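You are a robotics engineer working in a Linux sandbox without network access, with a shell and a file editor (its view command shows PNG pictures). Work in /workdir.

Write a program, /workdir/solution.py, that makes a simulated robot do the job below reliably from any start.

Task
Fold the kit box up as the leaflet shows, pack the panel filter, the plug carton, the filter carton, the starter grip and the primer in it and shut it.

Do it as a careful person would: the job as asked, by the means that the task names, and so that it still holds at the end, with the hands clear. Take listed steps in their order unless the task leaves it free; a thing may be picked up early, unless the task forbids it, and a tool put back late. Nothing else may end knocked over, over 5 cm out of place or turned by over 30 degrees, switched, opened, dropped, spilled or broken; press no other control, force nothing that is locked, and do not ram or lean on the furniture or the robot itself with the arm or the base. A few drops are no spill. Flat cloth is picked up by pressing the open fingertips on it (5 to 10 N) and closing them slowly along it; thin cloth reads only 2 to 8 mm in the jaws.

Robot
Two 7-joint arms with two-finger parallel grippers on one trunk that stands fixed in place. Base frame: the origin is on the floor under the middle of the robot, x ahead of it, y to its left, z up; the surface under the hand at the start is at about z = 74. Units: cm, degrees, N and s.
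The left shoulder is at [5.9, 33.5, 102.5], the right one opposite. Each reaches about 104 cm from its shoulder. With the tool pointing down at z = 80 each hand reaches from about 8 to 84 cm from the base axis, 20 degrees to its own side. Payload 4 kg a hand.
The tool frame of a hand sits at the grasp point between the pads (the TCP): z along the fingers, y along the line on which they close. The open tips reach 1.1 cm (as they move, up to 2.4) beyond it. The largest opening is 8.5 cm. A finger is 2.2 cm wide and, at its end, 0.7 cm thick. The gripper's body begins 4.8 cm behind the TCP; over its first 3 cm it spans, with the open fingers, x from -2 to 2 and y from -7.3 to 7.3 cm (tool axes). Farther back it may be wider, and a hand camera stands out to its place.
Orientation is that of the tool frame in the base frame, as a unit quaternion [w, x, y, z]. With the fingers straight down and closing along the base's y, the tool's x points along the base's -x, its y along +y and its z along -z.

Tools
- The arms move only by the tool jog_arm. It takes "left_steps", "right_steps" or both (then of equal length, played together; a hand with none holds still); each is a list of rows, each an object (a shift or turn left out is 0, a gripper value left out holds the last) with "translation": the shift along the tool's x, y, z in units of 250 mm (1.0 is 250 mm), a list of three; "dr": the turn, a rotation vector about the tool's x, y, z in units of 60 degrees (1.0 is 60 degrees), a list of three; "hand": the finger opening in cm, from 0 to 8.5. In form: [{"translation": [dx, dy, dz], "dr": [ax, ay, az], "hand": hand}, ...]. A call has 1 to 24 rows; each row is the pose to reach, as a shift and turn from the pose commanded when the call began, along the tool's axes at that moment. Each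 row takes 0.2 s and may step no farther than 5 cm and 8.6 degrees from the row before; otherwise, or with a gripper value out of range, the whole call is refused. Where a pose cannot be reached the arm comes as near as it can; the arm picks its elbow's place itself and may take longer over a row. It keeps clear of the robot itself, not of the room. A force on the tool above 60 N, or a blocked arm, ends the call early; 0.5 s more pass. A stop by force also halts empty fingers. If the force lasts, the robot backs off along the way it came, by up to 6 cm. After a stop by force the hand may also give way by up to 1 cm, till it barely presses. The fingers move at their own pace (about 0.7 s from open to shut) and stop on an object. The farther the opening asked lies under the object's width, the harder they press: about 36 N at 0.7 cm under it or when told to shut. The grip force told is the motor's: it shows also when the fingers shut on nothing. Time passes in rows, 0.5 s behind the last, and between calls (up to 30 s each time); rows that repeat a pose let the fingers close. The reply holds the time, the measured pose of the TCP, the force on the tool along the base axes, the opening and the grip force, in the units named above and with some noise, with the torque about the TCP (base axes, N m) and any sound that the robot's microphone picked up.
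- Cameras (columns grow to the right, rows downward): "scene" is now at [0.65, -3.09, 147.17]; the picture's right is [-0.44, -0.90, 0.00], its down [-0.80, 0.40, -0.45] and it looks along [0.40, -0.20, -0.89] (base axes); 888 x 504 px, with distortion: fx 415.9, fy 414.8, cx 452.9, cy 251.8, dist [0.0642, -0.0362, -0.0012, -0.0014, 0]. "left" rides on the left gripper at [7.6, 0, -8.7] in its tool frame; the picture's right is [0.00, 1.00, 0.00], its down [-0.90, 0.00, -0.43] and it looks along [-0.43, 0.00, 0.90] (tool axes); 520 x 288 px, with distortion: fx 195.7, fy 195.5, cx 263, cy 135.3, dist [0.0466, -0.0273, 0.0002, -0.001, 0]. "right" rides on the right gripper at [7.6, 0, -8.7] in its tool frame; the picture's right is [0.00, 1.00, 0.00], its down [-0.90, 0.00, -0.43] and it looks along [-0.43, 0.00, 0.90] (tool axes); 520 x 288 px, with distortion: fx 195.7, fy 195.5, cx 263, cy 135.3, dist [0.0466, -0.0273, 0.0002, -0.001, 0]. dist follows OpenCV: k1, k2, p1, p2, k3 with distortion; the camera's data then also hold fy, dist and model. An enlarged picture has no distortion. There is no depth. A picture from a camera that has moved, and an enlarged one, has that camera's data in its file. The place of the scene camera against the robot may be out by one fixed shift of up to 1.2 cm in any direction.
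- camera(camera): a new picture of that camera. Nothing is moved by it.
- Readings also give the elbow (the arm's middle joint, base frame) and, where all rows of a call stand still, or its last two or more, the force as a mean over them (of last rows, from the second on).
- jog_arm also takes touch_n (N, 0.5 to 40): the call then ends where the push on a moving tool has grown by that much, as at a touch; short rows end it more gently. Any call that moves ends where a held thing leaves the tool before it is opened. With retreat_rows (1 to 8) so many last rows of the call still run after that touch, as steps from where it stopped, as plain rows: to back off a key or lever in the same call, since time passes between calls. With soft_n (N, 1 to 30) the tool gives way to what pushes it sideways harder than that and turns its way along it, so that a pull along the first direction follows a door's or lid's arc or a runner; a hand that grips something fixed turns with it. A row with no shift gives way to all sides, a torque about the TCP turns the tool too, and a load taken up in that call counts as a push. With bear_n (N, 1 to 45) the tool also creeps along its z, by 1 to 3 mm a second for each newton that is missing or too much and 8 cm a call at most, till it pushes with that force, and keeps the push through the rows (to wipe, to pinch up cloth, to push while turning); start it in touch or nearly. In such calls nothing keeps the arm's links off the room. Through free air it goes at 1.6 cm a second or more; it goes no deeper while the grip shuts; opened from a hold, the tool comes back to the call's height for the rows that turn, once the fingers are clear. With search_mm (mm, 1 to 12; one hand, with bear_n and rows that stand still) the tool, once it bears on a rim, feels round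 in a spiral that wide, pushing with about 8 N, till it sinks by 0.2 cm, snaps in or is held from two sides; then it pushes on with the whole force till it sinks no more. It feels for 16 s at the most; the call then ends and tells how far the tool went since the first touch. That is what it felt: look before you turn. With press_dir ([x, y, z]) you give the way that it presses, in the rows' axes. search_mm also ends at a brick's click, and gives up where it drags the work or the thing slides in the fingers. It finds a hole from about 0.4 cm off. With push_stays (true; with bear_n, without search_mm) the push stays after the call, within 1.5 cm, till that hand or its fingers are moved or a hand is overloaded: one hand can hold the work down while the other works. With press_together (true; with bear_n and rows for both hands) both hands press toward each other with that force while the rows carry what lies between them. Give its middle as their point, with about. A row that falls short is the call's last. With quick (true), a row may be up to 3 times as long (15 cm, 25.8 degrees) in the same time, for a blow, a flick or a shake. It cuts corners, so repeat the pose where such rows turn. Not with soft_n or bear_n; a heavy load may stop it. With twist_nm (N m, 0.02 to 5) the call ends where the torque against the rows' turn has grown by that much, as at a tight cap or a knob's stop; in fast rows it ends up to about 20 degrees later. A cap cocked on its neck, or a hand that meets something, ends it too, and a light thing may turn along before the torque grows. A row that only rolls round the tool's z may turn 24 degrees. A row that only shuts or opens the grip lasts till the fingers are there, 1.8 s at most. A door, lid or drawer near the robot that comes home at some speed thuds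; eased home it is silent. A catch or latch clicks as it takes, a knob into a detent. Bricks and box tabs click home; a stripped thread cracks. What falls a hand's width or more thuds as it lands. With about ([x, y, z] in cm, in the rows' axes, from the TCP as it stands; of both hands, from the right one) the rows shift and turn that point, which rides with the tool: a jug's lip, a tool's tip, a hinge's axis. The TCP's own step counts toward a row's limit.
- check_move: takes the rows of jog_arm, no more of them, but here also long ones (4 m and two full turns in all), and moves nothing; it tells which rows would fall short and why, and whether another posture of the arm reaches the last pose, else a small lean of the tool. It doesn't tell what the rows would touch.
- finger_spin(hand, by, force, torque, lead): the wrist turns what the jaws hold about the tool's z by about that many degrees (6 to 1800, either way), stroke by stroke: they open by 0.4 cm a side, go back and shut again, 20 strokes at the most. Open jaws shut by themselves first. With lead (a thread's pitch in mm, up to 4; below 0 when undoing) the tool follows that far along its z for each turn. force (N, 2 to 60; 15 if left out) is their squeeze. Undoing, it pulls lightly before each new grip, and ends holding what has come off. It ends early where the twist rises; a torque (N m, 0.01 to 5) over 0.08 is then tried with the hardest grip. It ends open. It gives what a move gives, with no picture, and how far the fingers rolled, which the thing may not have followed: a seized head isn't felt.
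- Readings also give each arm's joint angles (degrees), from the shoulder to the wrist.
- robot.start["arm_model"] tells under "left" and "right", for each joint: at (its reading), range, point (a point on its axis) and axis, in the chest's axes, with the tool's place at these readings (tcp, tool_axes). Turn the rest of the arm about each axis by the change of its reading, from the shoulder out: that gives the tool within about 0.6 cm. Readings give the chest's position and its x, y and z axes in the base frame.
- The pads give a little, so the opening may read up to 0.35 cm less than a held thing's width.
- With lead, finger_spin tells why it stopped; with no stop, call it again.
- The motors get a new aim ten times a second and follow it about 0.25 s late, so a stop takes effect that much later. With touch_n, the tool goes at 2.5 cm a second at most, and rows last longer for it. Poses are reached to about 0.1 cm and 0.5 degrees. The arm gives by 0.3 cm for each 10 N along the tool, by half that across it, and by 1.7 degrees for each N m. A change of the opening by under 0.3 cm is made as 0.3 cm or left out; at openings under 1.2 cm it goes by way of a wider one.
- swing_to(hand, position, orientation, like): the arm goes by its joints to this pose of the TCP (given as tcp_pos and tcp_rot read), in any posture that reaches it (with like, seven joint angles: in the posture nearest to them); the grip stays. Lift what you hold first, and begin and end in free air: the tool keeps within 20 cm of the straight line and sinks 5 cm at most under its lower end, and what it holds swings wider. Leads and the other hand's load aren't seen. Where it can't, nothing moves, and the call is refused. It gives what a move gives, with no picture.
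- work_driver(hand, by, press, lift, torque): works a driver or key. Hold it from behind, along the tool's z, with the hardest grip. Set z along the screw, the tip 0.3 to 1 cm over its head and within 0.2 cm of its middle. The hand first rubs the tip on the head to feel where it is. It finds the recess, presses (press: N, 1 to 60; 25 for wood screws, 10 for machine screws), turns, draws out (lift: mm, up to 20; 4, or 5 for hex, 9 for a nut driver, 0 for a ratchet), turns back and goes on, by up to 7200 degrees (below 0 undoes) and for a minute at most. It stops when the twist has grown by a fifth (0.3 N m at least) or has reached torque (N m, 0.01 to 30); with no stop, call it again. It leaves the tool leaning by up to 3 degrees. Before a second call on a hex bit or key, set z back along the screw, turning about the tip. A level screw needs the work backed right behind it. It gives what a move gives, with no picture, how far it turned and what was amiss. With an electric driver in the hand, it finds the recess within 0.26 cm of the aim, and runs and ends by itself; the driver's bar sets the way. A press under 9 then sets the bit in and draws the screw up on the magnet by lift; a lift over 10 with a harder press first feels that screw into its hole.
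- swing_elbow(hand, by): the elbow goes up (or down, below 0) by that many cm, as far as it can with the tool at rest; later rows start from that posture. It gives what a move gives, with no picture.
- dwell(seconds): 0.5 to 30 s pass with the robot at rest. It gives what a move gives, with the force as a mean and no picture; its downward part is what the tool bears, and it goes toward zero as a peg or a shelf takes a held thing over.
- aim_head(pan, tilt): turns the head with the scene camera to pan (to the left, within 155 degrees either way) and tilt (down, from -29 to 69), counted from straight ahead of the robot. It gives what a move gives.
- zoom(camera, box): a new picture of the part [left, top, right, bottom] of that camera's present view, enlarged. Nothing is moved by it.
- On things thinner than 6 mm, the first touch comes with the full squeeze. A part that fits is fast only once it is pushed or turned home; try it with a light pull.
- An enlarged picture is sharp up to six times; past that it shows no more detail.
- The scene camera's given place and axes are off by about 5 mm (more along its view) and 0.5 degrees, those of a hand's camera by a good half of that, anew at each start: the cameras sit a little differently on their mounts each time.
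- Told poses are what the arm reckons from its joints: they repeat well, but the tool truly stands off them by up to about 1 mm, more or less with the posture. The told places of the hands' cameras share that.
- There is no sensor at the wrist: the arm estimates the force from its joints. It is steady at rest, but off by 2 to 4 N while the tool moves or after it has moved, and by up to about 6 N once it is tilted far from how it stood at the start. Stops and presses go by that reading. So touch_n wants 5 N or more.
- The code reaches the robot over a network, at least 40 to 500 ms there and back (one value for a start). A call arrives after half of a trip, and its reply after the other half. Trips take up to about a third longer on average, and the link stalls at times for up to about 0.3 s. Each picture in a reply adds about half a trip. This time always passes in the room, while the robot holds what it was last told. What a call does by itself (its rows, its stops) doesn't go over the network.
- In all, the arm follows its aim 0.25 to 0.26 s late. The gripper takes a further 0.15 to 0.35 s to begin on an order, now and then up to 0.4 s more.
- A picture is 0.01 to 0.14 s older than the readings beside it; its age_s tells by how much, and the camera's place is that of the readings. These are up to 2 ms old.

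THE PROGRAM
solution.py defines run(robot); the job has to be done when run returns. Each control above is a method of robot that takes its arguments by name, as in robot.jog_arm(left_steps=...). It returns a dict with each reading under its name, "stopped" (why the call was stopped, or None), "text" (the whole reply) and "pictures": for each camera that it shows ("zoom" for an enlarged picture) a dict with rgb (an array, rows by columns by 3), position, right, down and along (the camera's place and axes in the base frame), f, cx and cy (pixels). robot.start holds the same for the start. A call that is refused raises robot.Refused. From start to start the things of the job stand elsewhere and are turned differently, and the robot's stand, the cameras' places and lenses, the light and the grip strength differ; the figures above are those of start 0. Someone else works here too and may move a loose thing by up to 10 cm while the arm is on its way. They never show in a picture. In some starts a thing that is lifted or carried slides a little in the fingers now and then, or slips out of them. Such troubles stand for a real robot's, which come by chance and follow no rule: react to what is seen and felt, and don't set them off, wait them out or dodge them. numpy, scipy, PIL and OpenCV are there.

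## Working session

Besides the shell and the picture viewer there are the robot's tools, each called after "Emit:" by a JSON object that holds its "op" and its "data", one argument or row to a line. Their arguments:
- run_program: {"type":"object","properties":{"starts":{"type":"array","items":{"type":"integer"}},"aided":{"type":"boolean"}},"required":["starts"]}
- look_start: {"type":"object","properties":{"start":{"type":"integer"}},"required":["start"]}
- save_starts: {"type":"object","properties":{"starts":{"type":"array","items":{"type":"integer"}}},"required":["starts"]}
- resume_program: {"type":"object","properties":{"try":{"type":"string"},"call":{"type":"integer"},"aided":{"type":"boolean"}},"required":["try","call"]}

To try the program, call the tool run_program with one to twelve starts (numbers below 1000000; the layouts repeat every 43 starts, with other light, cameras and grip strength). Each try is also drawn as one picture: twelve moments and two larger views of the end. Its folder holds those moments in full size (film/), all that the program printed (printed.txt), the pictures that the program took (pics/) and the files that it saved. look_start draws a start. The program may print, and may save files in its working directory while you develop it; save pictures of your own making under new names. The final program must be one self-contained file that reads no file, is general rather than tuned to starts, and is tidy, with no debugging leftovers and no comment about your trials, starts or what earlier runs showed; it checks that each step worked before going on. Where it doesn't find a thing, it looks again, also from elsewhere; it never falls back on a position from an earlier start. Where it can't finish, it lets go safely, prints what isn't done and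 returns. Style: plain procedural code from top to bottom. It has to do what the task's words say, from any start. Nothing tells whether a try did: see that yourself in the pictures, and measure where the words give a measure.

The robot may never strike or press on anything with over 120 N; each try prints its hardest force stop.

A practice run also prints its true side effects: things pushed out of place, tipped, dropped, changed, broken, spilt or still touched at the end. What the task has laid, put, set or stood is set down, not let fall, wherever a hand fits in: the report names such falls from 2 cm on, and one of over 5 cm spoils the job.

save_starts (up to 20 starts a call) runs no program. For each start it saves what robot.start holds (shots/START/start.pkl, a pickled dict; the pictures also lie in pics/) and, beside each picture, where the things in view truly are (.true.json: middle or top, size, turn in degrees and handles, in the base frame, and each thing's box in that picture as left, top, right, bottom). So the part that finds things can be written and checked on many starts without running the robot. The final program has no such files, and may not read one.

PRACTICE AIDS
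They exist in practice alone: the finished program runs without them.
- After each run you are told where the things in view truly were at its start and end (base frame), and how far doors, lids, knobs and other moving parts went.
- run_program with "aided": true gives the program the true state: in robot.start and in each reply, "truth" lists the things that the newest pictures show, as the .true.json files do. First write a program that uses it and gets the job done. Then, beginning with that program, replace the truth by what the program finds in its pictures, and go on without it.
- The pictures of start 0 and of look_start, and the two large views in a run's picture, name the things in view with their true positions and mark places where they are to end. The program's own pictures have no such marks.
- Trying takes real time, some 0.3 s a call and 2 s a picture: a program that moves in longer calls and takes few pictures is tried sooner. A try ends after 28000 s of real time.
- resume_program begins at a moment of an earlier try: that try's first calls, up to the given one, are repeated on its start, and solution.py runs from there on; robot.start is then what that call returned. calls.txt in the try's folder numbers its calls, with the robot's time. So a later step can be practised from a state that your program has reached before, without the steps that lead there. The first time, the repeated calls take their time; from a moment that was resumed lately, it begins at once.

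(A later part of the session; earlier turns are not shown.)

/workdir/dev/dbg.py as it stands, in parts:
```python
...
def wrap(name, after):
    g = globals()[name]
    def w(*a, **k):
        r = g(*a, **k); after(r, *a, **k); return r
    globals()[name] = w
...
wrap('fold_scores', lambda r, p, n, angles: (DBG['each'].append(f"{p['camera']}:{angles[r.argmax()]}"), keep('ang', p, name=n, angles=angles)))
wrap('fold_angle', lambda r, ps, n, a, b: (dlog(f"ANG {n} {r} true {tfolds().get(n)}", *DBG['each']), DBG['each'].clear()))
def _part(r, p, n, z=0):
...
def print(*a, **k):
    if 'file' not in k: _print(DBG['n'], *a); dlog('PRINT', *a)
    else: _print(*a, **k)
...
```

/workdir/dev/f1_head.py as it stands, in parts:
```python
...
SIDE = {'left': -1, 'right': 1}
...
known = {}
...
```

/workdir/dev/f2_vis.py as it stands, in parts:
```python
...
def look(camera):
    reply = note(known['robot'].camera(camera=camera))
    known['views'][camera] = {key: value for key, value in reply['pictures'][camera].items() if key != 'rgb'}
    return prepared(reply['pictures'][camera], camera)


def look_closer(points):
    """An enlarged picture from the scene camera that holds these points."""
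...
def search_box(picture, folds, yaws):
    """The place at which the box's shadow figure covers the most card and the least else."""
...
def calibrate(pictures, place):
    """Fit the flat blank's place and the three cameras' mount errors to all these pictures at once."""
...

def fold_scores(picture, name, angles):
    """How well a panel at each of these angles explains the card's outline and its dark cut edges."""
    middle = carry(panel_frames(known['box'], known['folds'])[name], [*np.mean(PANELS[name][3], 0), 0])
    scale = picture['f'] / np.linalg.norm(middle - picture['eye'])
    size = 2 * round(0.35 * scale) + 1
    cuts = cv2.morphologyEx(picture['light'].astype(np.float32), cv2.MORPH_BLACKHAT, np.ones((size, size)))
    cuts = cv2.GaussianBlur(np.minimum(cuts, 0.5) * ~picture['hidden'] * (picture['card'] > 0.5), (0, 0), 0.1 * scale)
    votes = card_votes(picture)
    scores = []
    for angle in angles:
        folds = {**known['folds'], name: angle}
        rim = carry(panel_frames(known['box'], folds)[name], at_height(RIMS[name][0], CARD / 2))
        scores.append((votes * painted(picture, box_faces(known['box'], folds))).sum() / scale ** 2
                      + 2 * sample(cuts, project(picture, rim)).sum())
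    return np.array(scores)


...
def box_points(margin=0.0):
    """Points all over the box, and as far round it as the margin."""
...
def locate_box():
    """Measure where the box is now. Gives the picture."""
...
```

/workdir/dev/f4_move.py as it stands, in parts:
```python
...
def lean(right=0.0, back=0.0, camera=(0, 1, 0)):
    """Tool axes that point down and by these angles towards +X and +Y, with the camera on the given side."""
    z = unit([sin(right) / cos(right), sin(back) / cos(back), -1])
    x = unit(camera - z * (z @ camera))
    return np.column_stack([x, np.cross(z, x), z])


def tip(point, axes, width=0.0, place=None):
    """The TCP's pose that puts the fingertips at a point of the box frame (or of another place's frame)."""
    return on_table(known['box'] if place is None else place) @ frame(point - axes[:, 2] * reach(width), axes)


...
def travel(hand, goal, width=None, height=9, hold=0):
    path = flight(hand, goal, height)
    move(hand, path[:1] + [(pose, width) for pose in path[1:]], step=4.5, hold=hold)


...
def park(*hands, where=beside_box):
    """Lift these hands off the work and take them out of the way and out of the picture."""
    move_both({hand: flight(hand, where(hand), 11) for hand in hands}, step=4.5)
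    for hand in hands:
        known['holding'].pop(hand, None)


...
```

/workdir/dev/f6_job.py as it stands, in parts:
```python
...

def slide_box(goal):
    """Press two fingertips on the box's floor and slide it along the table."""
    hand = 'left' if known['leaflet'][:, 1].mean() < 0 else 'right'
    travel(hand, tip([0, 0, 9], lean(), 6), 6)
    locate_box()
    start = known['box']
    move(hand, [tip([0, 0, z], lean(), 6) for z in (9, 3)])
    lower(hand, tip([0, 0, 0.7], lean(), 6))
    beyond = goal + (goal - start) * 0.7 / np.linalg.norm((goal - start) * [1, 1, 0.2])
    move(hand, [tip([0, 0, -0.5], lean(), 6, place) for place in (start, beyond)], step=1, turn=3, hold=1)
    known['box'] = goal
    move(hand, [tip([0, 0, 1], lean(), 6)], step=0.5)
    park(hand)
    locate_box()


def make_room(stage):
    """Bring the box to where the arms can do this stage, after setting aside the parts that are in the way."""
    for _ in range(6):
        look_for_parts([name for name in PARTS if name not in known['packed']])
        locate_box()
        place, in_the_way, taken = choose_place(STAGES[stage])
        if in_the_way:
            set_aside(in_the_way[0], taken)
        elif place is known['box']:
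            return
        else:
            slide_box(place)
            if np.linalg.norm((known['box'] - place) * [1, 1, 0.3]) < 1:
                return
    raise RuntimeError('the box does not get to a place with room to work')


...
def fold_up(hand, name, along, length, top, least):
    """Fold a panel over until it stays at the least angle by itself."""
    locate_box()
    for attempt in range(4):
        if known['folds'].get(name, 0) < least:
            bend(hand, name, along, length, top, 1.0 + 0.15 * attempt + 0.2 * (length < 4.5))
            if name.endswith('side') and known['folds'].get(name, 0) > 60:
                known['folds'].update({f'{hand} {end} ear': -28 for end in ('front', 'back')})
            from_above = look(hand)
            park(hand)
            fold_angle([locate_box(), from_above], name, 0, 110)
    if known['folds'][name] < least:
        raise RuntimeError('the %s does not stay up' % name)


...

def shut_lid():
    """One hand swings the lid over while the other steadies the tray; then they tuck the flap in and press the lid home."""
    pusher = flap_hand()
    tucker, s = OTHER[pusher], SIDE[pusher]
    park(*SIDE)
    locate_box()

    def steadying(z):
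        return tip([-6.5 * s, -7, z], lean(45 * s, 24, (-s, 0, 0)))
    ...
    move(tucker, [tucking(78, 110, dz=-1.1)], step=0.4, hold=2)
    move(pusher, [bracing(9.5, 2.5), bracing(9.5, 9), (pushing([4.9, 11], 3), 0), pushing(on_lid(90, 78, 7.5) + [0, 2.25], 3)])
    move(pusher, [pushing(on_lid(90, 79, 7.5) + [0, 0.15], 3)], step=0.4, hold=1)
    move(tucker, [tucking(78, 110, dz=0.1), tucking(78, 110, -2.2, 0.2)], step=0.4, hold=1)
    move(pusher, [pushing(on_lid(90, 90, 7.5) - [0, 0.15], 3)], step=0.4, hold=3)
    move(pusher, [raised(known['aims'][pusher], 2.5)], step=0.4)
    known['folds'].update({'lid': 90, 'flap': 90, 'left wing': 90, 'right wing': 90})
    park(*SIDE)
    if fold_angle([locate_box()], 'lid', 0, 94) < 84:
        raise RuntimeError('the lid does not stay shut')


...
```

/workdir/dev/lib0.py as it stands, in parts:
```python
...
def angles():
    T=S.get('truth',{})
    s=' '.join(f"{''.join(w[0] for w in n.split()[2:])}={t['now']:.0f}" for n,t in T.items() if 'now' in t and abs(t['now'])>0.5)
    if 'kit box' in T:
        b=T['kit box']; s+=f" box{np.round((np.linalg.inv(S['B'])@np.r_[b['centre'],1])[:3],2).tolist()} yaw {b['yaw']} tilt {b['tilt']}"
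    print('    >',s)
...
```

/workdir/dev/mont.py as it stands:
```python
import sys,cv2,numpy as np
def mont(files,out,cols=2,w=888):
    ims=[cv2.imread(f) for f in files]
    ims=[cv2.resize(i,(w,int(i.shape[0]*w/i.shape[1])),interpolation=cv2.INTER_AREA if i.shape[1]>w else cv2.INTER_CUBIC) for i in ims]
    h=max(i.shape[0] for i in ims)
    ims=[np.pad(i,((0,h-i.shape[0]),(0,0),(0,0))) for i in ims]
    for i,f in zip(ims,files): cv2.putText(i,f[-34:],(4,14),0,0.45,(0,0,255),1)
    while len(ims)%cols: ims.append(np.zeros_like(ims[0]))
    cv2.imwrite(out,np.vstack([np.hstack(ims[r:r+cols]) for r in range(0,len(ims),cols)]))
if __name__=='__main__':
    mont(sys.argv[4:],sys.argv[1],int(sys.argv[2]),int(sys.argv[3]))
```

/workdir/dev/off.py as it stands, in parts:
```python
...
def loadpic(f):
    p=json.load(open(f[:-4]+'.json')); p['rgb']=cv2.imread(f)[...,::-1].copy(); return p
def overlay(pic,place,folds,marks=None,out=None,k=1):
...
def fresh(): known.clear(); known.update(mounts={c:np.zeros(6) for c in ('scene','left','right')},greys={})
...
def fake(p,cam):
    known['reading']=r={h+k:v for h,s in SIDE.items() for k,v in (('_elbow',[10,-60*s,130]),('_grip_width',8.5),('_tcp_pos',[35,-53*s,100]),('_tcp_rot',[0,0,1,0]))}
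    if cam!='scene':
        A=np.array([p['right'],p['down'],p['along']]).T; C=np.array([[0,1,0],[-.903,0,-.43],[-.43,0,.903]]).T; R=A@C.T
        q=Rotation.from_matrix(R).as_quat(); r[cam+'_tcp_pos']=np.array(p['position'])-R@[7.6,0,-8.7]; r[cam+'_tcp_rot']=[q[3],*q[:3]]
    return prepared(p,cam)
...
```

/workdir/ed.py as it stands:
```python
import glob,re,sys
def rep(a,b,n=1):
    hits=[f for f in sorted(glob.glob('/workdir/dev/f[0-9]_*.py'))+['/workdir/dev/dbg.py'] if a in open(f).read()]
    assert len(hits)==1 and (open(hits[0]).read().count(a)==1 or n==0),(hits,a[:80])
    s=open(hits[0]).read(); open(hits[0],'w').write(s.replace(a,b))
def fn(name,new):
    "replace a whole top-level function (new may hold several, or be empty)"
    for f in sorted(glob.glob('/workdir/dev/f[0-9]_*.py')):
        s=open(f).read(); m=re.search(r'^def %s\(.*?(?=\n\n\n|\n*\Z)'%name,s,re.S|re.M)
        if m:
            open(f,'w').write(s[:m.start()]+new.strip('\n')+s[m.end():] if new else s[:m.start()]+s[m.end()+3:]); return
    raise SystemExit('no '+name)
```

View /workdir/tmp/o.png

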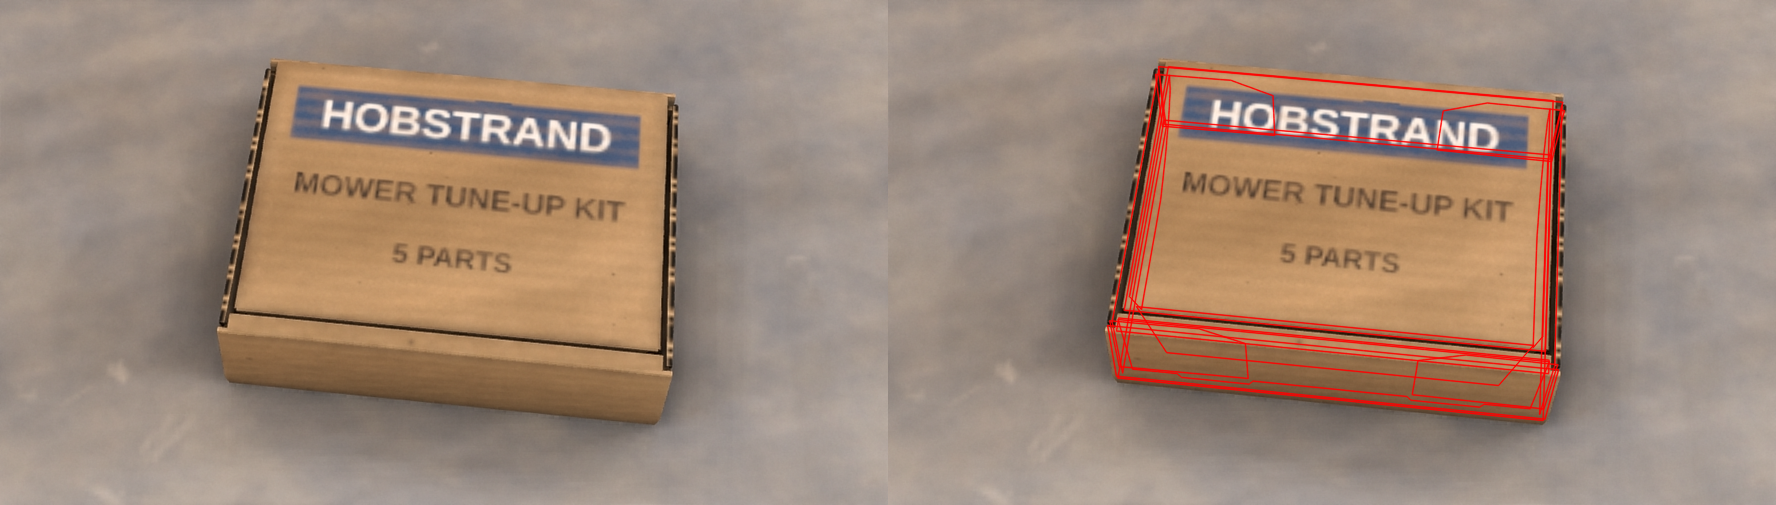

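View /workdir/runs/043_start6/film.png

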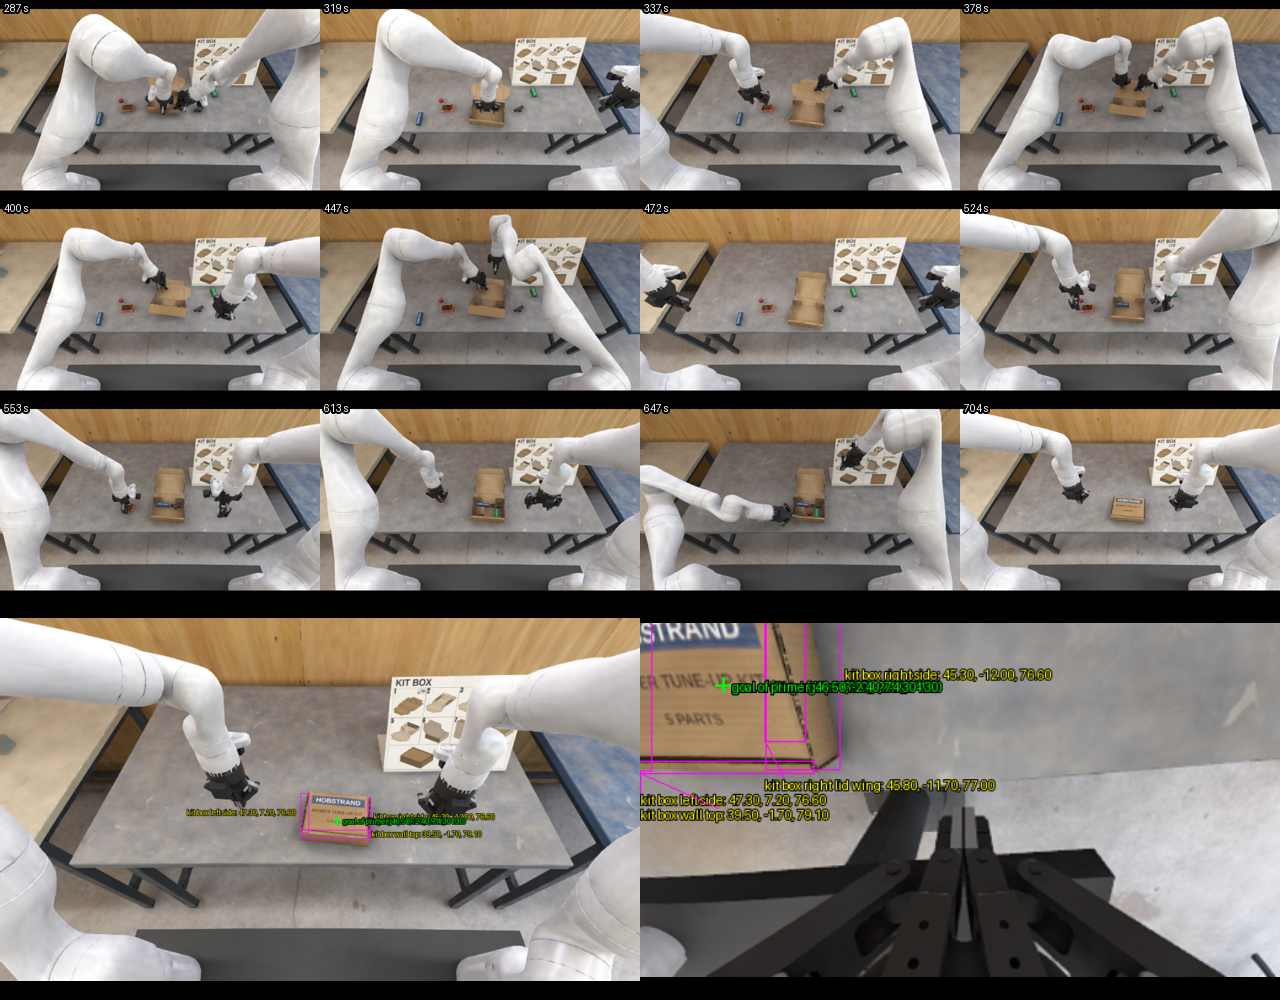

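```bash
cd /workdir; python3 - <<'E'
from ed import *
rep('''def fold_scores(picture, name, angles):
    """How well a panel at each of these angles explains the card's outline and its dark cut edges."""''','''def fold_scores(picture, name, choices):
    """How well each choice of folds explains the card's outline and a panel's dark cut edges."""''')
rep("""    for angle in angles:
        folds = {**known['folds'], name: angle}
""","""    for choice in choices:
        folds = {**known['folds'], **choice}
""")
fn('fold_angle','''
def fit_folds(pictures, name, choices):
    known['folds'].update(choices[sum(fold_scores(picture, name, choices) for picture in pictures).argmax()])
    return known['folds'][name]


def fold_angle(pictures, name, low, high):
    """How far a panel stands in these pictures; it is also remembered."""
    return fit_folds(pictures, name, [{name: angle} for angle in range(low, high + 1, 2)])
''')
rep('''def shut_lid():''','''def measure_lid(hand):
    """Look from the side how the back wall, the lid and the flap stand. Tells whether the lid is shut."""
    s = SIDE[hand]
    travel(hand, tip([17 * s, 2, 16], lean(-20 * s, 0, (s, 0, 0))), hold=1)
    pictures = [look(hand)]
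    park(hand)
    pictures.append(look_closer(box_points(14)))
    fit_folds(pictures, 'lid', [{'back wall': wall, 'lid': lid} for wall in range(20, 91, 5) for lid in range(0, 91, 6)])
    locate_box()
    lid = fold_angle(pictures, 'lid', 0, 92)
    if known['folds']['back wall'] + lid >= 176:
        return True
    fold_angle(pictures, 'flap', 0, 100)
    return False


def shut_lid():''')
rep("""    if fold_angle([locate_box()], 'lid', 0, 94) < 84:""","""    if not measure_lid(tucker):""")
f='/workdir/dev/f6_job.py'; s=open(f).read(); a=s.index('def slide_box'); b=s.index('def make_room'); s=s[:a]+s[a:b].replace(', 6)',', 8.5)').replace(', 6, place',', 8.5, place')+s[b:]; open(f,'w').write(s); print(s[a:b+20])
rep("""f"{p['camera']}:{angles[r.argmax()]}\"""","""f"{p['camera']}:{list(angles[r.argmax()].values())}\"""")
rep("""wrap('fold_angle', lambda r, ps, n, a, b:""","""wrap('fit_folds', lambda r, ps, n, c:""")
E
./mk tries=2
```

```text
def slide_box(goal):
    """Press two fingertips on the box's floor and slide it along the table."""
    hand = 'left' if known['leaflet'][:, 1].mean() < 0 else 'right'
    travel(hand, tip([0, 0, 9], lean(), 8.5), 8.5)
    locate_box()
    start = known['box']
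    move(hand, [tip([0, 0, z], lean(), 8.5) for z in (9, 3)])
    lower(hand, tip([0, 0, 0.7], lean(), 8.5))
    beyond = goal + (goal - start) * 0.7 / np.linalg.norm((goal - start) * [1, 1, 0.2])
    move(hand, [tip([0, 0, -0.5], lean(), 8.5, place) for place in (start, beyond)], step=1, turn=3, hold=1)
    known['box'] = goal
    move(hand, [tip([0, 0, 1], lean(), 8.5)], step=0.5)
    park(hand)
    locate_box()


def make
```

Emit:
{"op": "run_program", "data": {
  "starts": [13,0,3],
  "aided": true
}}

```text
start 13: the program ran to its end; ended at 103 s after 49 calls; force stops 0; side effects: kit plug was dropped, not set down; plug carton was let fall 22 cm into its place; picture: runs/044_start13/film.png
truly, at the start (base frame, cm): kit box middle [56.0, -5.2, 74.1], turned -66.0 degrees; panel filter middle [34.1, 18.8, 75.0], turned -38.0 degrees; kit box inside top [56.1, -5.1, 74.3], turned -66.0 degrees; plug carton middle [35.8, 8.9, 75.1], turned 156.0 degrees; filter carton middle [44.6, -36.6, 75.1], turned 49.0 degrees; starter grip middle [33.1, -16.8, 74.9], turned -129.0 degrees; primer middle [49.6, 20.1, 75.1], turned -178.0 degrees; kit box left back ear middle [59.8, 9.7, 74.1], turned to 0.0 degrees (shut 90.0, open 0.0); kit box left side middle [51.0, 5.8, 74.1], turned to 0.0 degrees (shut 90.0, open 0.0); kit box right front ear middle [52.1, -20.3, 74.1], turned to -0.0 degrees (shut 90.0, open 0.0); kit box left lid wing middle [68.8, 12.7, 74.1], turned to 0.0 degrees (shut 90.0, open 0.0); kit box left front ear middle [42.1, 1.8, 74.1], turned to -0.0 degrees (shut 90.0, open 0.0); kit box inner wall middle [42.2, -11.4, 74.1], turned to -0.0 degrees (shut 90.0, open 0.0); kit box wall top middle [44.7, -10.3, 74.1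], turned to -0.0 degrees (shut 90.0, open 0.0); kit box right side middle [61.0, -16.3, 74.1], turned to 0.0 degrees (shut 90.0, open 0.0); kit box front wall middle [47.2, -9.2, 74.1], turned to -0.0 degrees (shut 90.0, open 0.0)
truly, at the end (base frame, cm): kit box middle [56.0, -5.2, 74.1], turned -66.0 degrees; panel filter middle [34.1, 18.8, 75.0], turned -38.0 degrees; kit box inside top [56.1, -5.1, 74.3], turned -66.0 degrees; plug carton middle [36.1, 48.6, 75.1], turned 174.0 degrees; filter carton middle [44.6, -36.6, 75.1], turned 49.0 degrees; starter grip middle [33.1, -16.8, 74.9], turned -129.0 degrees; primer middle [49.6, 20.1, 75.1], turned -178.0 degrees; leaflet middle [70.4, -42.5, 87.3], turned -84.0 degrees; kit box right front ear middle [52.1, -20.3, 74.1], turned to -0.0 degrees (shut 90.0, open 0.0)
truly, parts that move: kit box left back ear turns from 90 (shut) to 0 (open) degrees: 0 at the start, 0 to 0 on the way, 0 at the end; kit box left side turns from 90 (shut) to 0 (open) degrees: 0 at the start, 0 to 0 on the way, 0 at the end; kit box right front ear turns from 90 (shut) to 0 (open) degrees: -0 at the start, -0 to -0 on the way, -0 at the end; kit box left lid wing turns from 90 (shut) to 0 (open) degrees: 0 at the start, 0 to 0 on the way, 0 at the end; kit box left front ear turns from 90 (shut) to 0 (open) degrees: -0 at the start, -0 to -0 on the way, -0 at the end; kit box inner wall turns from 90 (shut) to 0 (open) degrees: -0 at the start, -0 to -0 on the way, -0 at the end; kit box wall top turns from 90 (shut) to 0 (open) degrees: -0 at the start, -0 to -0 on the way, -0 at the end; kit box right side turns from 90 (shut) to 0 (open) degrees: 0 at the start, 0 to 0 on the way, 0 at the end
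24 Trouble on the way to fold the sides up: the plug carton is not in the hand.
47 Trouble on the way to fold the sides up: not found: plug carton.
49 stopped by harness
49 end t=103

start 0: the program ran to its end; ended at 61 s after 27 calls; force stops 0; side effects: none; picture: runs/044_start0/film.png
truly, at the start (base frame, cm): kit box middle [55.0, -4.2, 74.1], turned -86.0 degrees; panel filter middle [71.6, 16.7, 75.0], turned -123.0 degrees; kit box inside top [55.1, -4.2, 74.3], turned -86.0 degrees; plug carton middle [31.6, 13.5, 75.1], turned -118.0 degrees; filter carton middle [60.3, -26.2, 75.1], turned -30.0 degrees; starter grip middle [36.2, -39.3, 74.9], turned 13.0 degrees; primer middle [56.4, 20.5, 75.1], turned -22.0 degrees; kit box right side middle [55.7, -16.3, 74.1], turned to 0.0 degrees (shut 90.0, open 0.0); kit box right front ear middle [46.0, -16.8, 74.1], turned to -0.0 degrees (shut 90.0, open 0.0); kit box right back ear middle [65.2, -15.7, 74.1], turned to 0.0 degrees (shut 90.0, open 0.0); kit box left front ear middle [44.5, 7.3, 74.1], turned to -0.0 degrees (shut 90.0, open 0.0); kit box left side middle [54.2, 7.9, 74.1], turned to 0.0 degrees (shut 90.0, open 0.0); kit box right lid wing middle [74.6, -14.0, 74.1], turned to 0.0 degrees (shut 90.0, open 0.0); kit box front wall middle [45.3, -4.8, 74.1], turned to -0.0 degrees (shut 90.0, open 0.0); kit box wall top middle [42.6, -4.9, 74.1], turned to -0.0 degrees (shut 90.0, open 0.0); kit box back wall middle [64.6, -3.6, 74.1], turned to -0.0 degrees (shut 90.0, open 0.0)
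truly, at the end (base frame, cm): kit box middle [55.0, -4.2, 74.1], turned -86.0 degrees; panel filter middle [71.6, 16.7, 75.0], turned -123.0 degrees; kit box inside top [55.1, -4.2, 74.3], turned -86.0 degrees; plug carton middle [31.6, 13.5, 75.1], turned -118.0 degrees; filter carton middle [60.3, -26.2, 75.1], turned -30.0 degrees; starter grip middle [36.2, -39.3, 74.9], turned 13.0 degrees; primer middle [56.4, 20.5, 75.1], turned -22.0 degrees; kit box right front ear middle [46.0, -16.8, 74.1], turned to -0.0 degrees (shut 90.0, open 0.0)
truly, parts that move: kit box right side turns from 90 (shut) to 0 (open) degrees: 0 at the start, 0 to 0 on the way, 0 at the end; kit box right front ear turns from 90 (shut) to 0 (open) degrees: -0 at the start, -0 to -0 on the way, -0 at the end; kit box right back ear turns from 90 (shut) to 0 (open) degrees: 0 at the start, 0 to 0 on the way, 0 at the end; kit box left front ear turns from 90 (shut) to 0 (open) degrees: -0 at the start, -0 to -0 on the way, -0 at the end; kit box left side turns from 90 (shut) to 0 (open) degrees: 0 at the start, 0 to 0 on the way, 0 at the end; kit box right lid wing turns from 90 (shut) to 0 (open) degrees: 0 at the start, 0 to 0 on the way, 0 at the end; kit box front wall turns from 90 (shut) to 0 (open) degrees: -0 at the start, -0 to -0 on the way, -0 at the end; kit box wall top turns from 90 (shut) to 0 (open) degrees: -0 at the start, -0 to -0 on the way, -0 at the end
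11 Trouble on the way to find the blank and the parts: the pictures of the blank do not agree.
25 Trouble on the way to find the blank and the parts: the pictures of the blank do not agree.
27 stopped by harness
27 end t=60

start 3: the program ran to its end; ended at 275 s after 207 calls; force stops 0; side effects: none; picture: runs/044_start3/film.png
truly, at the start (base frame, cm): kit box middle [53.9, 1.5, 74.1], turned -122.0 degrees; panel filter middle [48.1, 30.2, 75.0], turned 32.0 degrees; kit box inside top [54.0, 1.4, 74.3], turned -122.0 degrees; plug carton middle [35.9, 25.9, 75.1], turned -99.0 degrees; filter carton middle [37.5, -17.5, 75.1], turned 131.0 degrees; starter grip middle [60.6, -26.9, 74.9], turned -85.0 degrees; primer middle [71.3, 15.4, 75.1], turned -112.0 degrees; kit box left front ear middle [52.0, 16.9, 74.1], turned to -0.0 degrees (shut 90.0, open 0.0); kit box right back ear middle [55.6, -13.9, 74.1], turned to 0.0 degrees (shut 90.0, open 0.0); kit box right side middle [47.5, -8.8, 74.1], turned to 0.0 degrees (shut 90.0, open 0.0); kit box right lid wing middle [64.2, -18.0, 74.1], turned to 0.0 degrees (shut 90.0, open 0.0); kit box left side middle [60.3, 11.8, 74.1], turned to 0.0 degrees (shut 90.0, open 0.0); kit box back wall middle [62.0, -3.6, 74.1], turned to -0.0 degrees (shut 90.0, open 0.0); kit box right front ear middle [39.2, -3.6, 74.1], turned to -0.0 degrees (shut 90.0, open 0.0); kit box inner wall middle [41.0, 9.5, 74.1], turned to -0.0 degrees (shut 90.0, open 0.0); kit box wall top middle [43.3, 8.0, 74.1], turned to -0.0 degrees (shut 90.0, open 0.0)
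truly, at the end (base frame, cm): kit box middle [52.9, 1.7, 74.2], turned -122.0 degrees; panel filter middle [48.1, 30.2, 75.0], turned 32.0 degrees; kit box inside top [53.1, 1.6, 74.3], turned -122.0 degrees; plug carton middle [35.9, 25.9, 75.1], turned -99.0 degrees; filter carton middle [37.5, -17.5, 75.1], turned 131.0 degrees; starter grip middle [60.6, -26.9, 74.9], turned -85.0 degrees; primer middle [71.3, 15.4, 75.1], turned -112.0 degrees; kit box left front ear middle [51.2, 17.1, 74.2], turned to 0.0 degrees (shut 90.0, open 0.0)
truly, parts that move: kit box left front ear turns from 90 (shut) to 0 (open) degrees: -0 at the start, -0 to -0 on the way, 0 at the end; kit box right back ear turns from 90 (shut) to 0 (open) degrees: 0 at the start, 0 to 0 on the way, 0 at the end; kit box right side turns from 90 (shut) to 0 (open) degrees: 0 at the start, 0 to 0 on the way, 0 at the end; kit box right lid wing turns from 90 (shut) to 0 (open) degrees: 0 at the start, 0 to 0 on the way, 0 at the end; kit box left side turns from 90 (shut) to 0 (open) degrees: 0 at the start, 0 to 0 on the way, 0 at the end; kit box back wall turns from 90 (shut) to 0 (open) degrees: -0 at the start, -0 to -0 on the way, -0 at the end; kit box right front ear turns from 90 (shut) to 0 (open) degrees: -0 at the start, -0 to -0 on the way, 0 at the end; kit box inner wall turns from 90 (shut) to 0 (open) degrees: -0 at the start, -0 to -0 on the way, -0 at the end
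121 Trouble on the way to fold the sides up: the box does not get to a place with room to work.
205 Trouble on the way to fold the sides up: the box does not get to a place with room to work.
207 stopped by harness
207 end t=275
```

```bash
cd /workdir; ./lg 044_start13 12 28; echo; ./lg 044_start3 12 45; ./lg 044_start0 | head; ls runs/044_start13/pics runs/044_start0/pics | head -70 | grep -v json | tr '\n' ' '
```

```text
12    . look_for_parts/park l[-58, 0.6, 25] F[2, -0, -1] w8.52/0 r[29.6, -38.6, 25] F[1, 0, 1] w8.52/0
13 PART plug carton scene err 0.26 -1.5 tilt 0
13 PART panel filter scene err 0.27 -0.5 tilt 0
13 === STEP 1 fold the sides up t=26
14    . look_for_parts/park l[-58, 0.6, 25] F[2, -0, -1] w8.52/0 r[29.6, -38.6, 25] F[1, 0, 1] w8.52/0
15 PART panel filter scene err 0.28 -0.4 tilt 0
16 LOC [56.1, -5.2, -65.9] err[0.1, -0, 0.1] yaw0.1 | 
16 PLACE [56.1, -5.2, -65.9] -> [47, 0, -105] ['plug carton'] edge 18.5
16 GRASP plug carton ('left', [36, 9, 77.1], 155, [0, 0, -1], 2.2, 4)
17    . pick/travel l[-21.1, -12.6, 10] F[-0, -0, -1] w8.52/0
18 PART panel filter left err 0.59 8.8 tilt 0
18 GRASP plug carton ('left', [35.7, 8.9, 77.1], 156, [0, 0, -1], 2.2, 4)
19    . pick/travel l[-21.3, -12.9, 8.8] F[1, 0, 0] w4/0
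20    . set_aside/pick l[-21.3, -12.8, 3.4] F[1, -1, 0] w4/0
21    . pick/lower l[-21.3, -12.8, 0.8] F[1, -1, -1] w4/0
22    . pick/grip l[-21.3, -12.8, 0.7] F[1, -1, -1] w2.2/3
23    . set_aside/pick l[-21.2, -12.8, 3.6] F[1, -1, -2] w2.2/3
24 HELD plug carton False [0.1, 0, -0] 0
24 PRINT Trouble on the way to fold the sides up: the plug carton is not in the hand.
25 HELD plug carton False [0.1, 0, -0] 0
26    . let_go/park l[-58.1, 0.6, 23.6] F[2, -0, -1] w2.2/4
27    . let_go/park r[29.6, -38.4, 25] F[1, -0, 1] w8.52/0
27 === STEP 1 fold the sides up t=51
28    . look_for_parts/park l[-58.1, 0.6, 23.6] F[2, -0, -1] w2.2/3 r[29.7, -38.5, 25] F[1, -0, 0] w8.52/0

12    . look_for_parts/park l[-28.4, -42.3, 25] F[-0, -1, 2] w8.52/0 r[53, 8.5, 25] F[-1, 1, 1] w8.52/0
13 PART panel filter missed in scene
13 PART filter carton scene err 0.14 -2.6 tilt 0
15 PART panel filter missed in scene
17 PART panel filter scene err 0.35 -0.8 tilt 0
19 === STEP 1 fold the sides up t=26
20    . look_for_parts/park l[-28.4, -42.3, 25] F[-1, -1, 2] w8.52/0 r[53, 8.5, 25] F[-1, 1, 1] w8.52/0
21 PART panel filter missed in scene
21 PART filter carton scene err 0.13 -2.8 tilt 0
23 PART panel filter missed in scene
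25 PART panel filter scene err 0.43 -0.8 tilt 0
28 LOC [53.9, 1.5, -121.9] err[-0, 0, 0.1] yaw0.1 | 
28 PLACE [53.9, 1.5, -121.9] -> [54, 2, -100] [] edge 28.25
29    . slide_box/travel l[0.1, 0, 9] F[-1, -1, 2] w8.52/0
30 LOC [53.9, 1.5, -122] err[-0, -0, 0.1] yaw0 | 
31    . make_room/slide_box l[0, 0, 3] F[-0, -1, 4] w8.52/0
32    . slide_box/lower l[0, 0, 0.6] F[-1, 0, 4] w8.52/0
33    . make_room/slide_box l[-0.5, 0.1, 0.2] F[1, -1, 12] w8.71/4
34   TXT stopped in row 3 (left hand): the held thing left the tool; the commanded pose is now the measured one
34    . make_room/slide_box l[-0, 0.1, 0.5] F[-1, -1, 3] w8.52/0
35    . slide_box/park l[-24, -6.1, 17.1] F[-0, -2, 2] w8.52/0
36    fit 0.08
38 LOC [53.9, 1.5, -121.9] err[-0, -0, -0] yaw0.1 | 
39    . look_for_parts/park l[-28.4, -42.3, 25] F[-1, -0, 3] w8.52/0 r[53, 8.5, 25] F[-1, 1, 1] w8.52/0
40 PART panel filter missed in scene
40 PART filter carton scene err 0.15 -3.1 tilt 0
42 PART panel filter scene err 0.43 1.6 tilt 0
45 LOC [53.8, 1.5, -121.9] err[-0.1, -0, -0] yaw0.1 | 
45 PLACE [53.8, 1.5, -121.9] -> [54, 2, -100] [] edge 28.25
0 === STEP 0 find the blank and the parts t=0
11 PRINT Trouble on the way to find the blank and the parts: the pictures of the blank do not agree.
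13 === STEP 0 find the blank and the parts t=30
25 PRINT Trouble on the way to find the blank and the parts: the pictures of the blank do not agree.
27 PRINT stopped by harness
27 PRINT end t=60
runs/044_start0/pics: 000_left.png 000_right.png 000_scene.png 004_scene.png 005_zoom.png 008_left.png 009_right.png 013_left.png 014_right.png 021_scene.png 022_zoom.png 026_left.png 027_right.png 031_left.png 032_right.png  runs/044_start13/pics: 000_left.png 000_right.png 000_scene.png 003_scene.png 004_zoom.png 006_left.png 008_right.png 012_left.png 013_right.png 016_scene.png 018_scene.png 019_zoom.png 022_left.png 029_left.png 030_left.png 035_scene.png 037_scene.png 039_scene.png 
```

```bash
cd /workdir; cat tmp/t1.py; python3 dev/mont.py tmp/o.png 3 600 runs/044_start0/pics/{004_scene,005_zoom,008_left,009_right,013_left,014_right}.png
```

```text
exec(open('/workdir/dev/off.py').read())
def reach(w): return 2.4-5.715*(1-np.sqrt(1-((w/2-0.5)/5.715)**2))
def measured(h): return known['tool'][h]
def fake(p,cam):
    known['tool']={h:frame([35,-53*s,100],np.diag([-1,1,-1.])) for h,s in SIDE.items()}
    known['reading']={h+k:v for h,s in SIDE.items() for k,v in (('_elbow',[10,-60*s,130]),('_grip_width',8.5))}
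    if cam!='scene':
        A=np.array([p['right'],p['down'],p['along']]).T; C=np.array([[0,1,0],[-.903,0,-.43],[-.43,0,.903]]).T; R=A@C.T
        known['tool'][cam]=frame(np.array(p['position'])-R@[7.6,0,-8.7],R)
    return prepared(p,cam)
def calibrate(pictures,place):
    cameras=list(known['mounts'])
    doubts=np.array([[0.8]*3+[0.5]*3+[1]]+[[0.3]*3+[0.3]*3+[1]]*2)
    values=np.r_[place,np.zeros(doubts.size)]
    def mounted(values): 
        errors=values[3:].reshape(doubts.shape)
        return [(remounted(p,errors[cameras.index(p['camera'])]),errors[cameras.index(p['camera'])][6]) for p in pictures]
    for span in (2,1,0.5,0.4):
        marks=[edge_marks(p,values[:3],{},span) for p,_ in mounted(values)]
        def errors(v): return np.concatenate([edge_errors(p,v[:3],{},m)+b for (p,b),m in zip(mounted(v),marks)]+[v[3:]/doubts.ravel()*W])
        r=least_squares(errors,values,loss='soft_l1',f_scale=1.0); values=r.x
    return values,marks,mounted(values),r
W=1.0
res={}
for s in (3,4,12,18):
    d=f'runs/037_start{s}/'; known.clear(); known.update(mounts={c:np.zeros(6) for c in ('scene','left','right')},greys={})
    log=pickle.load(open(d+'log.pkl','rb')); B=log['B']; tr=[B[0,3],B[1,3],np.degrees(np.arctan2(B[1,0],B[0,0]))]
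    sc=fake(loadpic(sorted(glob.glob(d+'pics/*scene.png'))[-1]),'scene'); t=time.process_time()
    pl=search_box(sc,{},np.arange(-150,-29,4)); t1=time.process_time()-t
    pics=[fake(loadpic(sorted(glob.glob(d+'pics/*zoom.png'))[0]),'scene')]+[fake(loadpic(f),'left' if 'left' in f else 'right') for f in sorted(glob.glob(d+'pics/01*t.png'))]
    v,marks,mp,r=calibrate(pics,pl)
    print(s,'true',np.round(tr,2),'coarse',pl.round(1),'fit',v[:3].round(2),'t',round(t1,1),round(time.process_time()-t,1),[(len(m[0]),round(float(m[4]),2)) for m in marks],'rms',np.sqrt(np.mean(r.fun**2)).round(2)); print(v[3:].reshape(3,7).round(2))
    for (p,b),m in zip(mp,marks):
        e=(edge_errors(p,v[:3],{},m)+b)/(p['f']/np.linalg.norm(on_table(v)[:3,3]-p['eye']))
        for n,q,x in zip(m[0],m[1],e): res.setdefault((str(n).replace('left ','').replace('right ',''),round(float(abs(q[0])),1),round(float(q[1]),1)),[]).append(x)
    if s==3: cv2.imwrite('tmp/m1.png',np.vstack([overlay(mp[0][0],v[:3],{},marks[0],k=2)[:,:1560],np.hstack([overlay(mp[i][0],v[:3],{},marks[i],k=1.5) for i in (1,4)])]))
print([(k,round(float(np.mean(x)),2)) for k,x in sorted(res.items()) if abs(np.mean(x))>0.05 and len(x)>4])
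```

View /workdir/tmp/o.png

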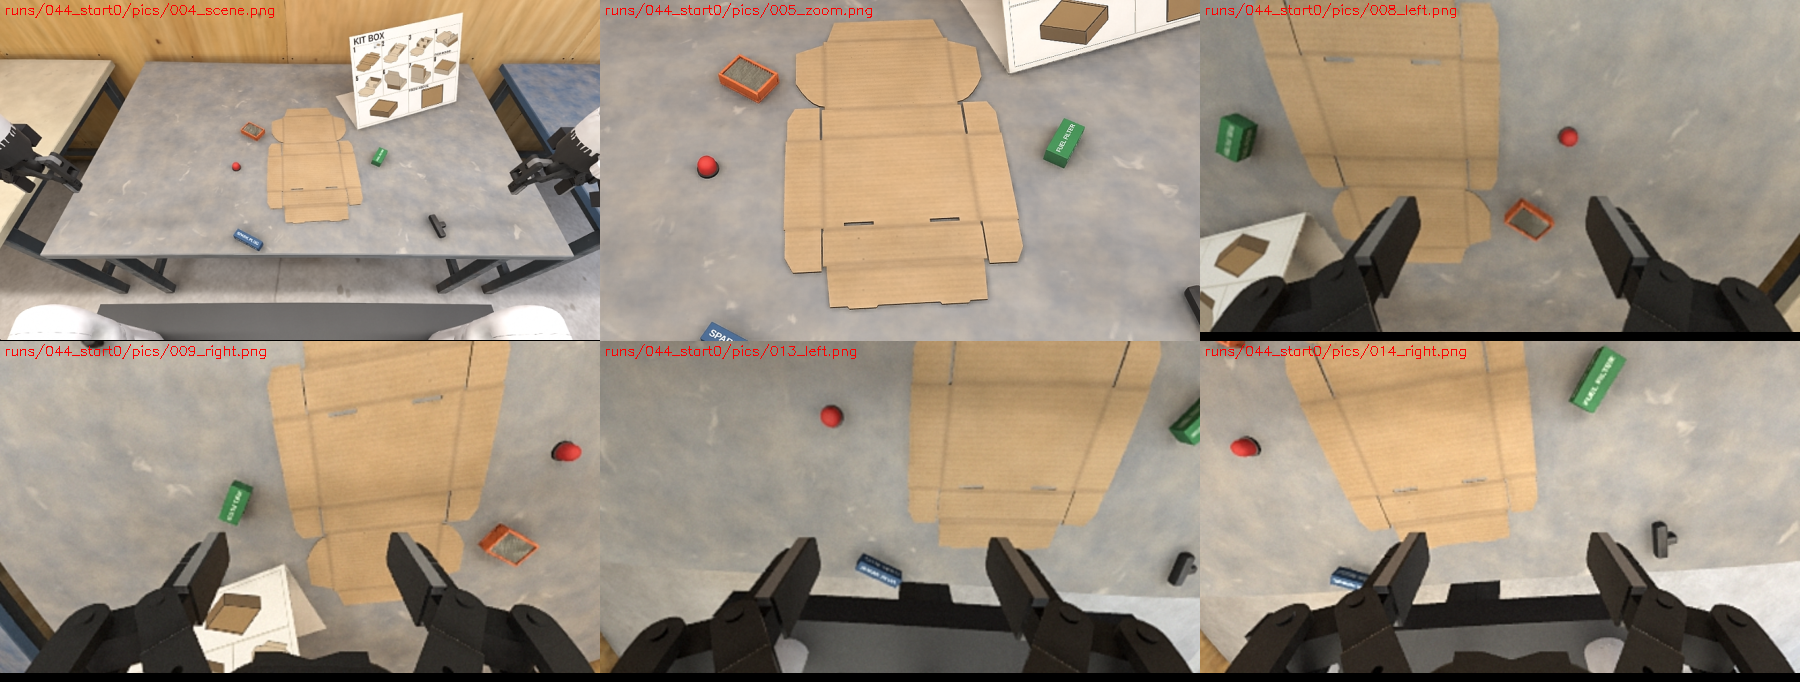

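```bash
cd /workdir; cat > tmp/t5.py <<'E'
exec(open('/workdir/dev/off.py').read())
d=sys.argv[1]+'/pics/'; fresh(); fs=sorted(glob.glob(d+'*.png'))[3:9]
sc=fake(loadpic(fs[0]),'scene'); pl=search_box(sc,{},np.arange(-180,180,4)); print(pl)
pics=[fake(loadpic(f),'left' if 'left' in f else 'right' if 'right' in f else 'scene') for f in fs[1:]]
print(known['greys'])
_e=edge_marks; log=[]
def edge_marks(*a): r=_e(*a); log.append((a,r)); return r
try: calibrate(pics,pl); print(known['box'],known['mounts'])
except RuntimeError as e: print(e)
for i in range(0,len(log),5): print([(len(r[0]),round(float(r[4]),2)) for a,r in log[i:i+5]],log[i][0][1].round(2))
ims=[overlay(a[0],a[1],{},r) for a,r in log[-4:]]; cs=[cv2.cvtColor(np.uint8(np.clip(a[0]['warmth']*400+60,0,255)),cv2.COLOR_GRAY2BGR) for a,r in log[-4:]]
cv2.imwrite('/workdir/tmp/o.png',np.vstack([np.hstack(ims),np.hstack(cs)]))
E
python3 tmp/t5.py runs/044_start0
```

```text
[ 54.  -2. -88.]
{'scene': array([5.216144 , 5.1694927, 5.1250973], dtype=float32), 'left': array([5.0629416, 5.020652 , 4.9383636], dtype=float32), 'right': array([5.1835647, 5.131506 , 5.0563025], dtype=float32)}
the pictures of the blank do not agree
[(232, 0.98), (70, 0.47), (102, 0.69), (24, 0.19), (26, 0.21)] [ 54.  -2. -88.]
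[(243, 1.0), (156, 1.0), (160, 0.99), (22, 0.17), (20, 0.16)] [ 54.83  -2.87 -86.5 ]
[(245, 1.0), (159, 1.0), (164, 1.0), (21, 0.17), (29, 0.22)] [ 54.98  -3.22 -86.33]
[(247, 1.0), (159, 1.0), (166, 1.0), (22, 0.17), (34, 0.26)] [ 54.98  -3.45 -86.41]
```

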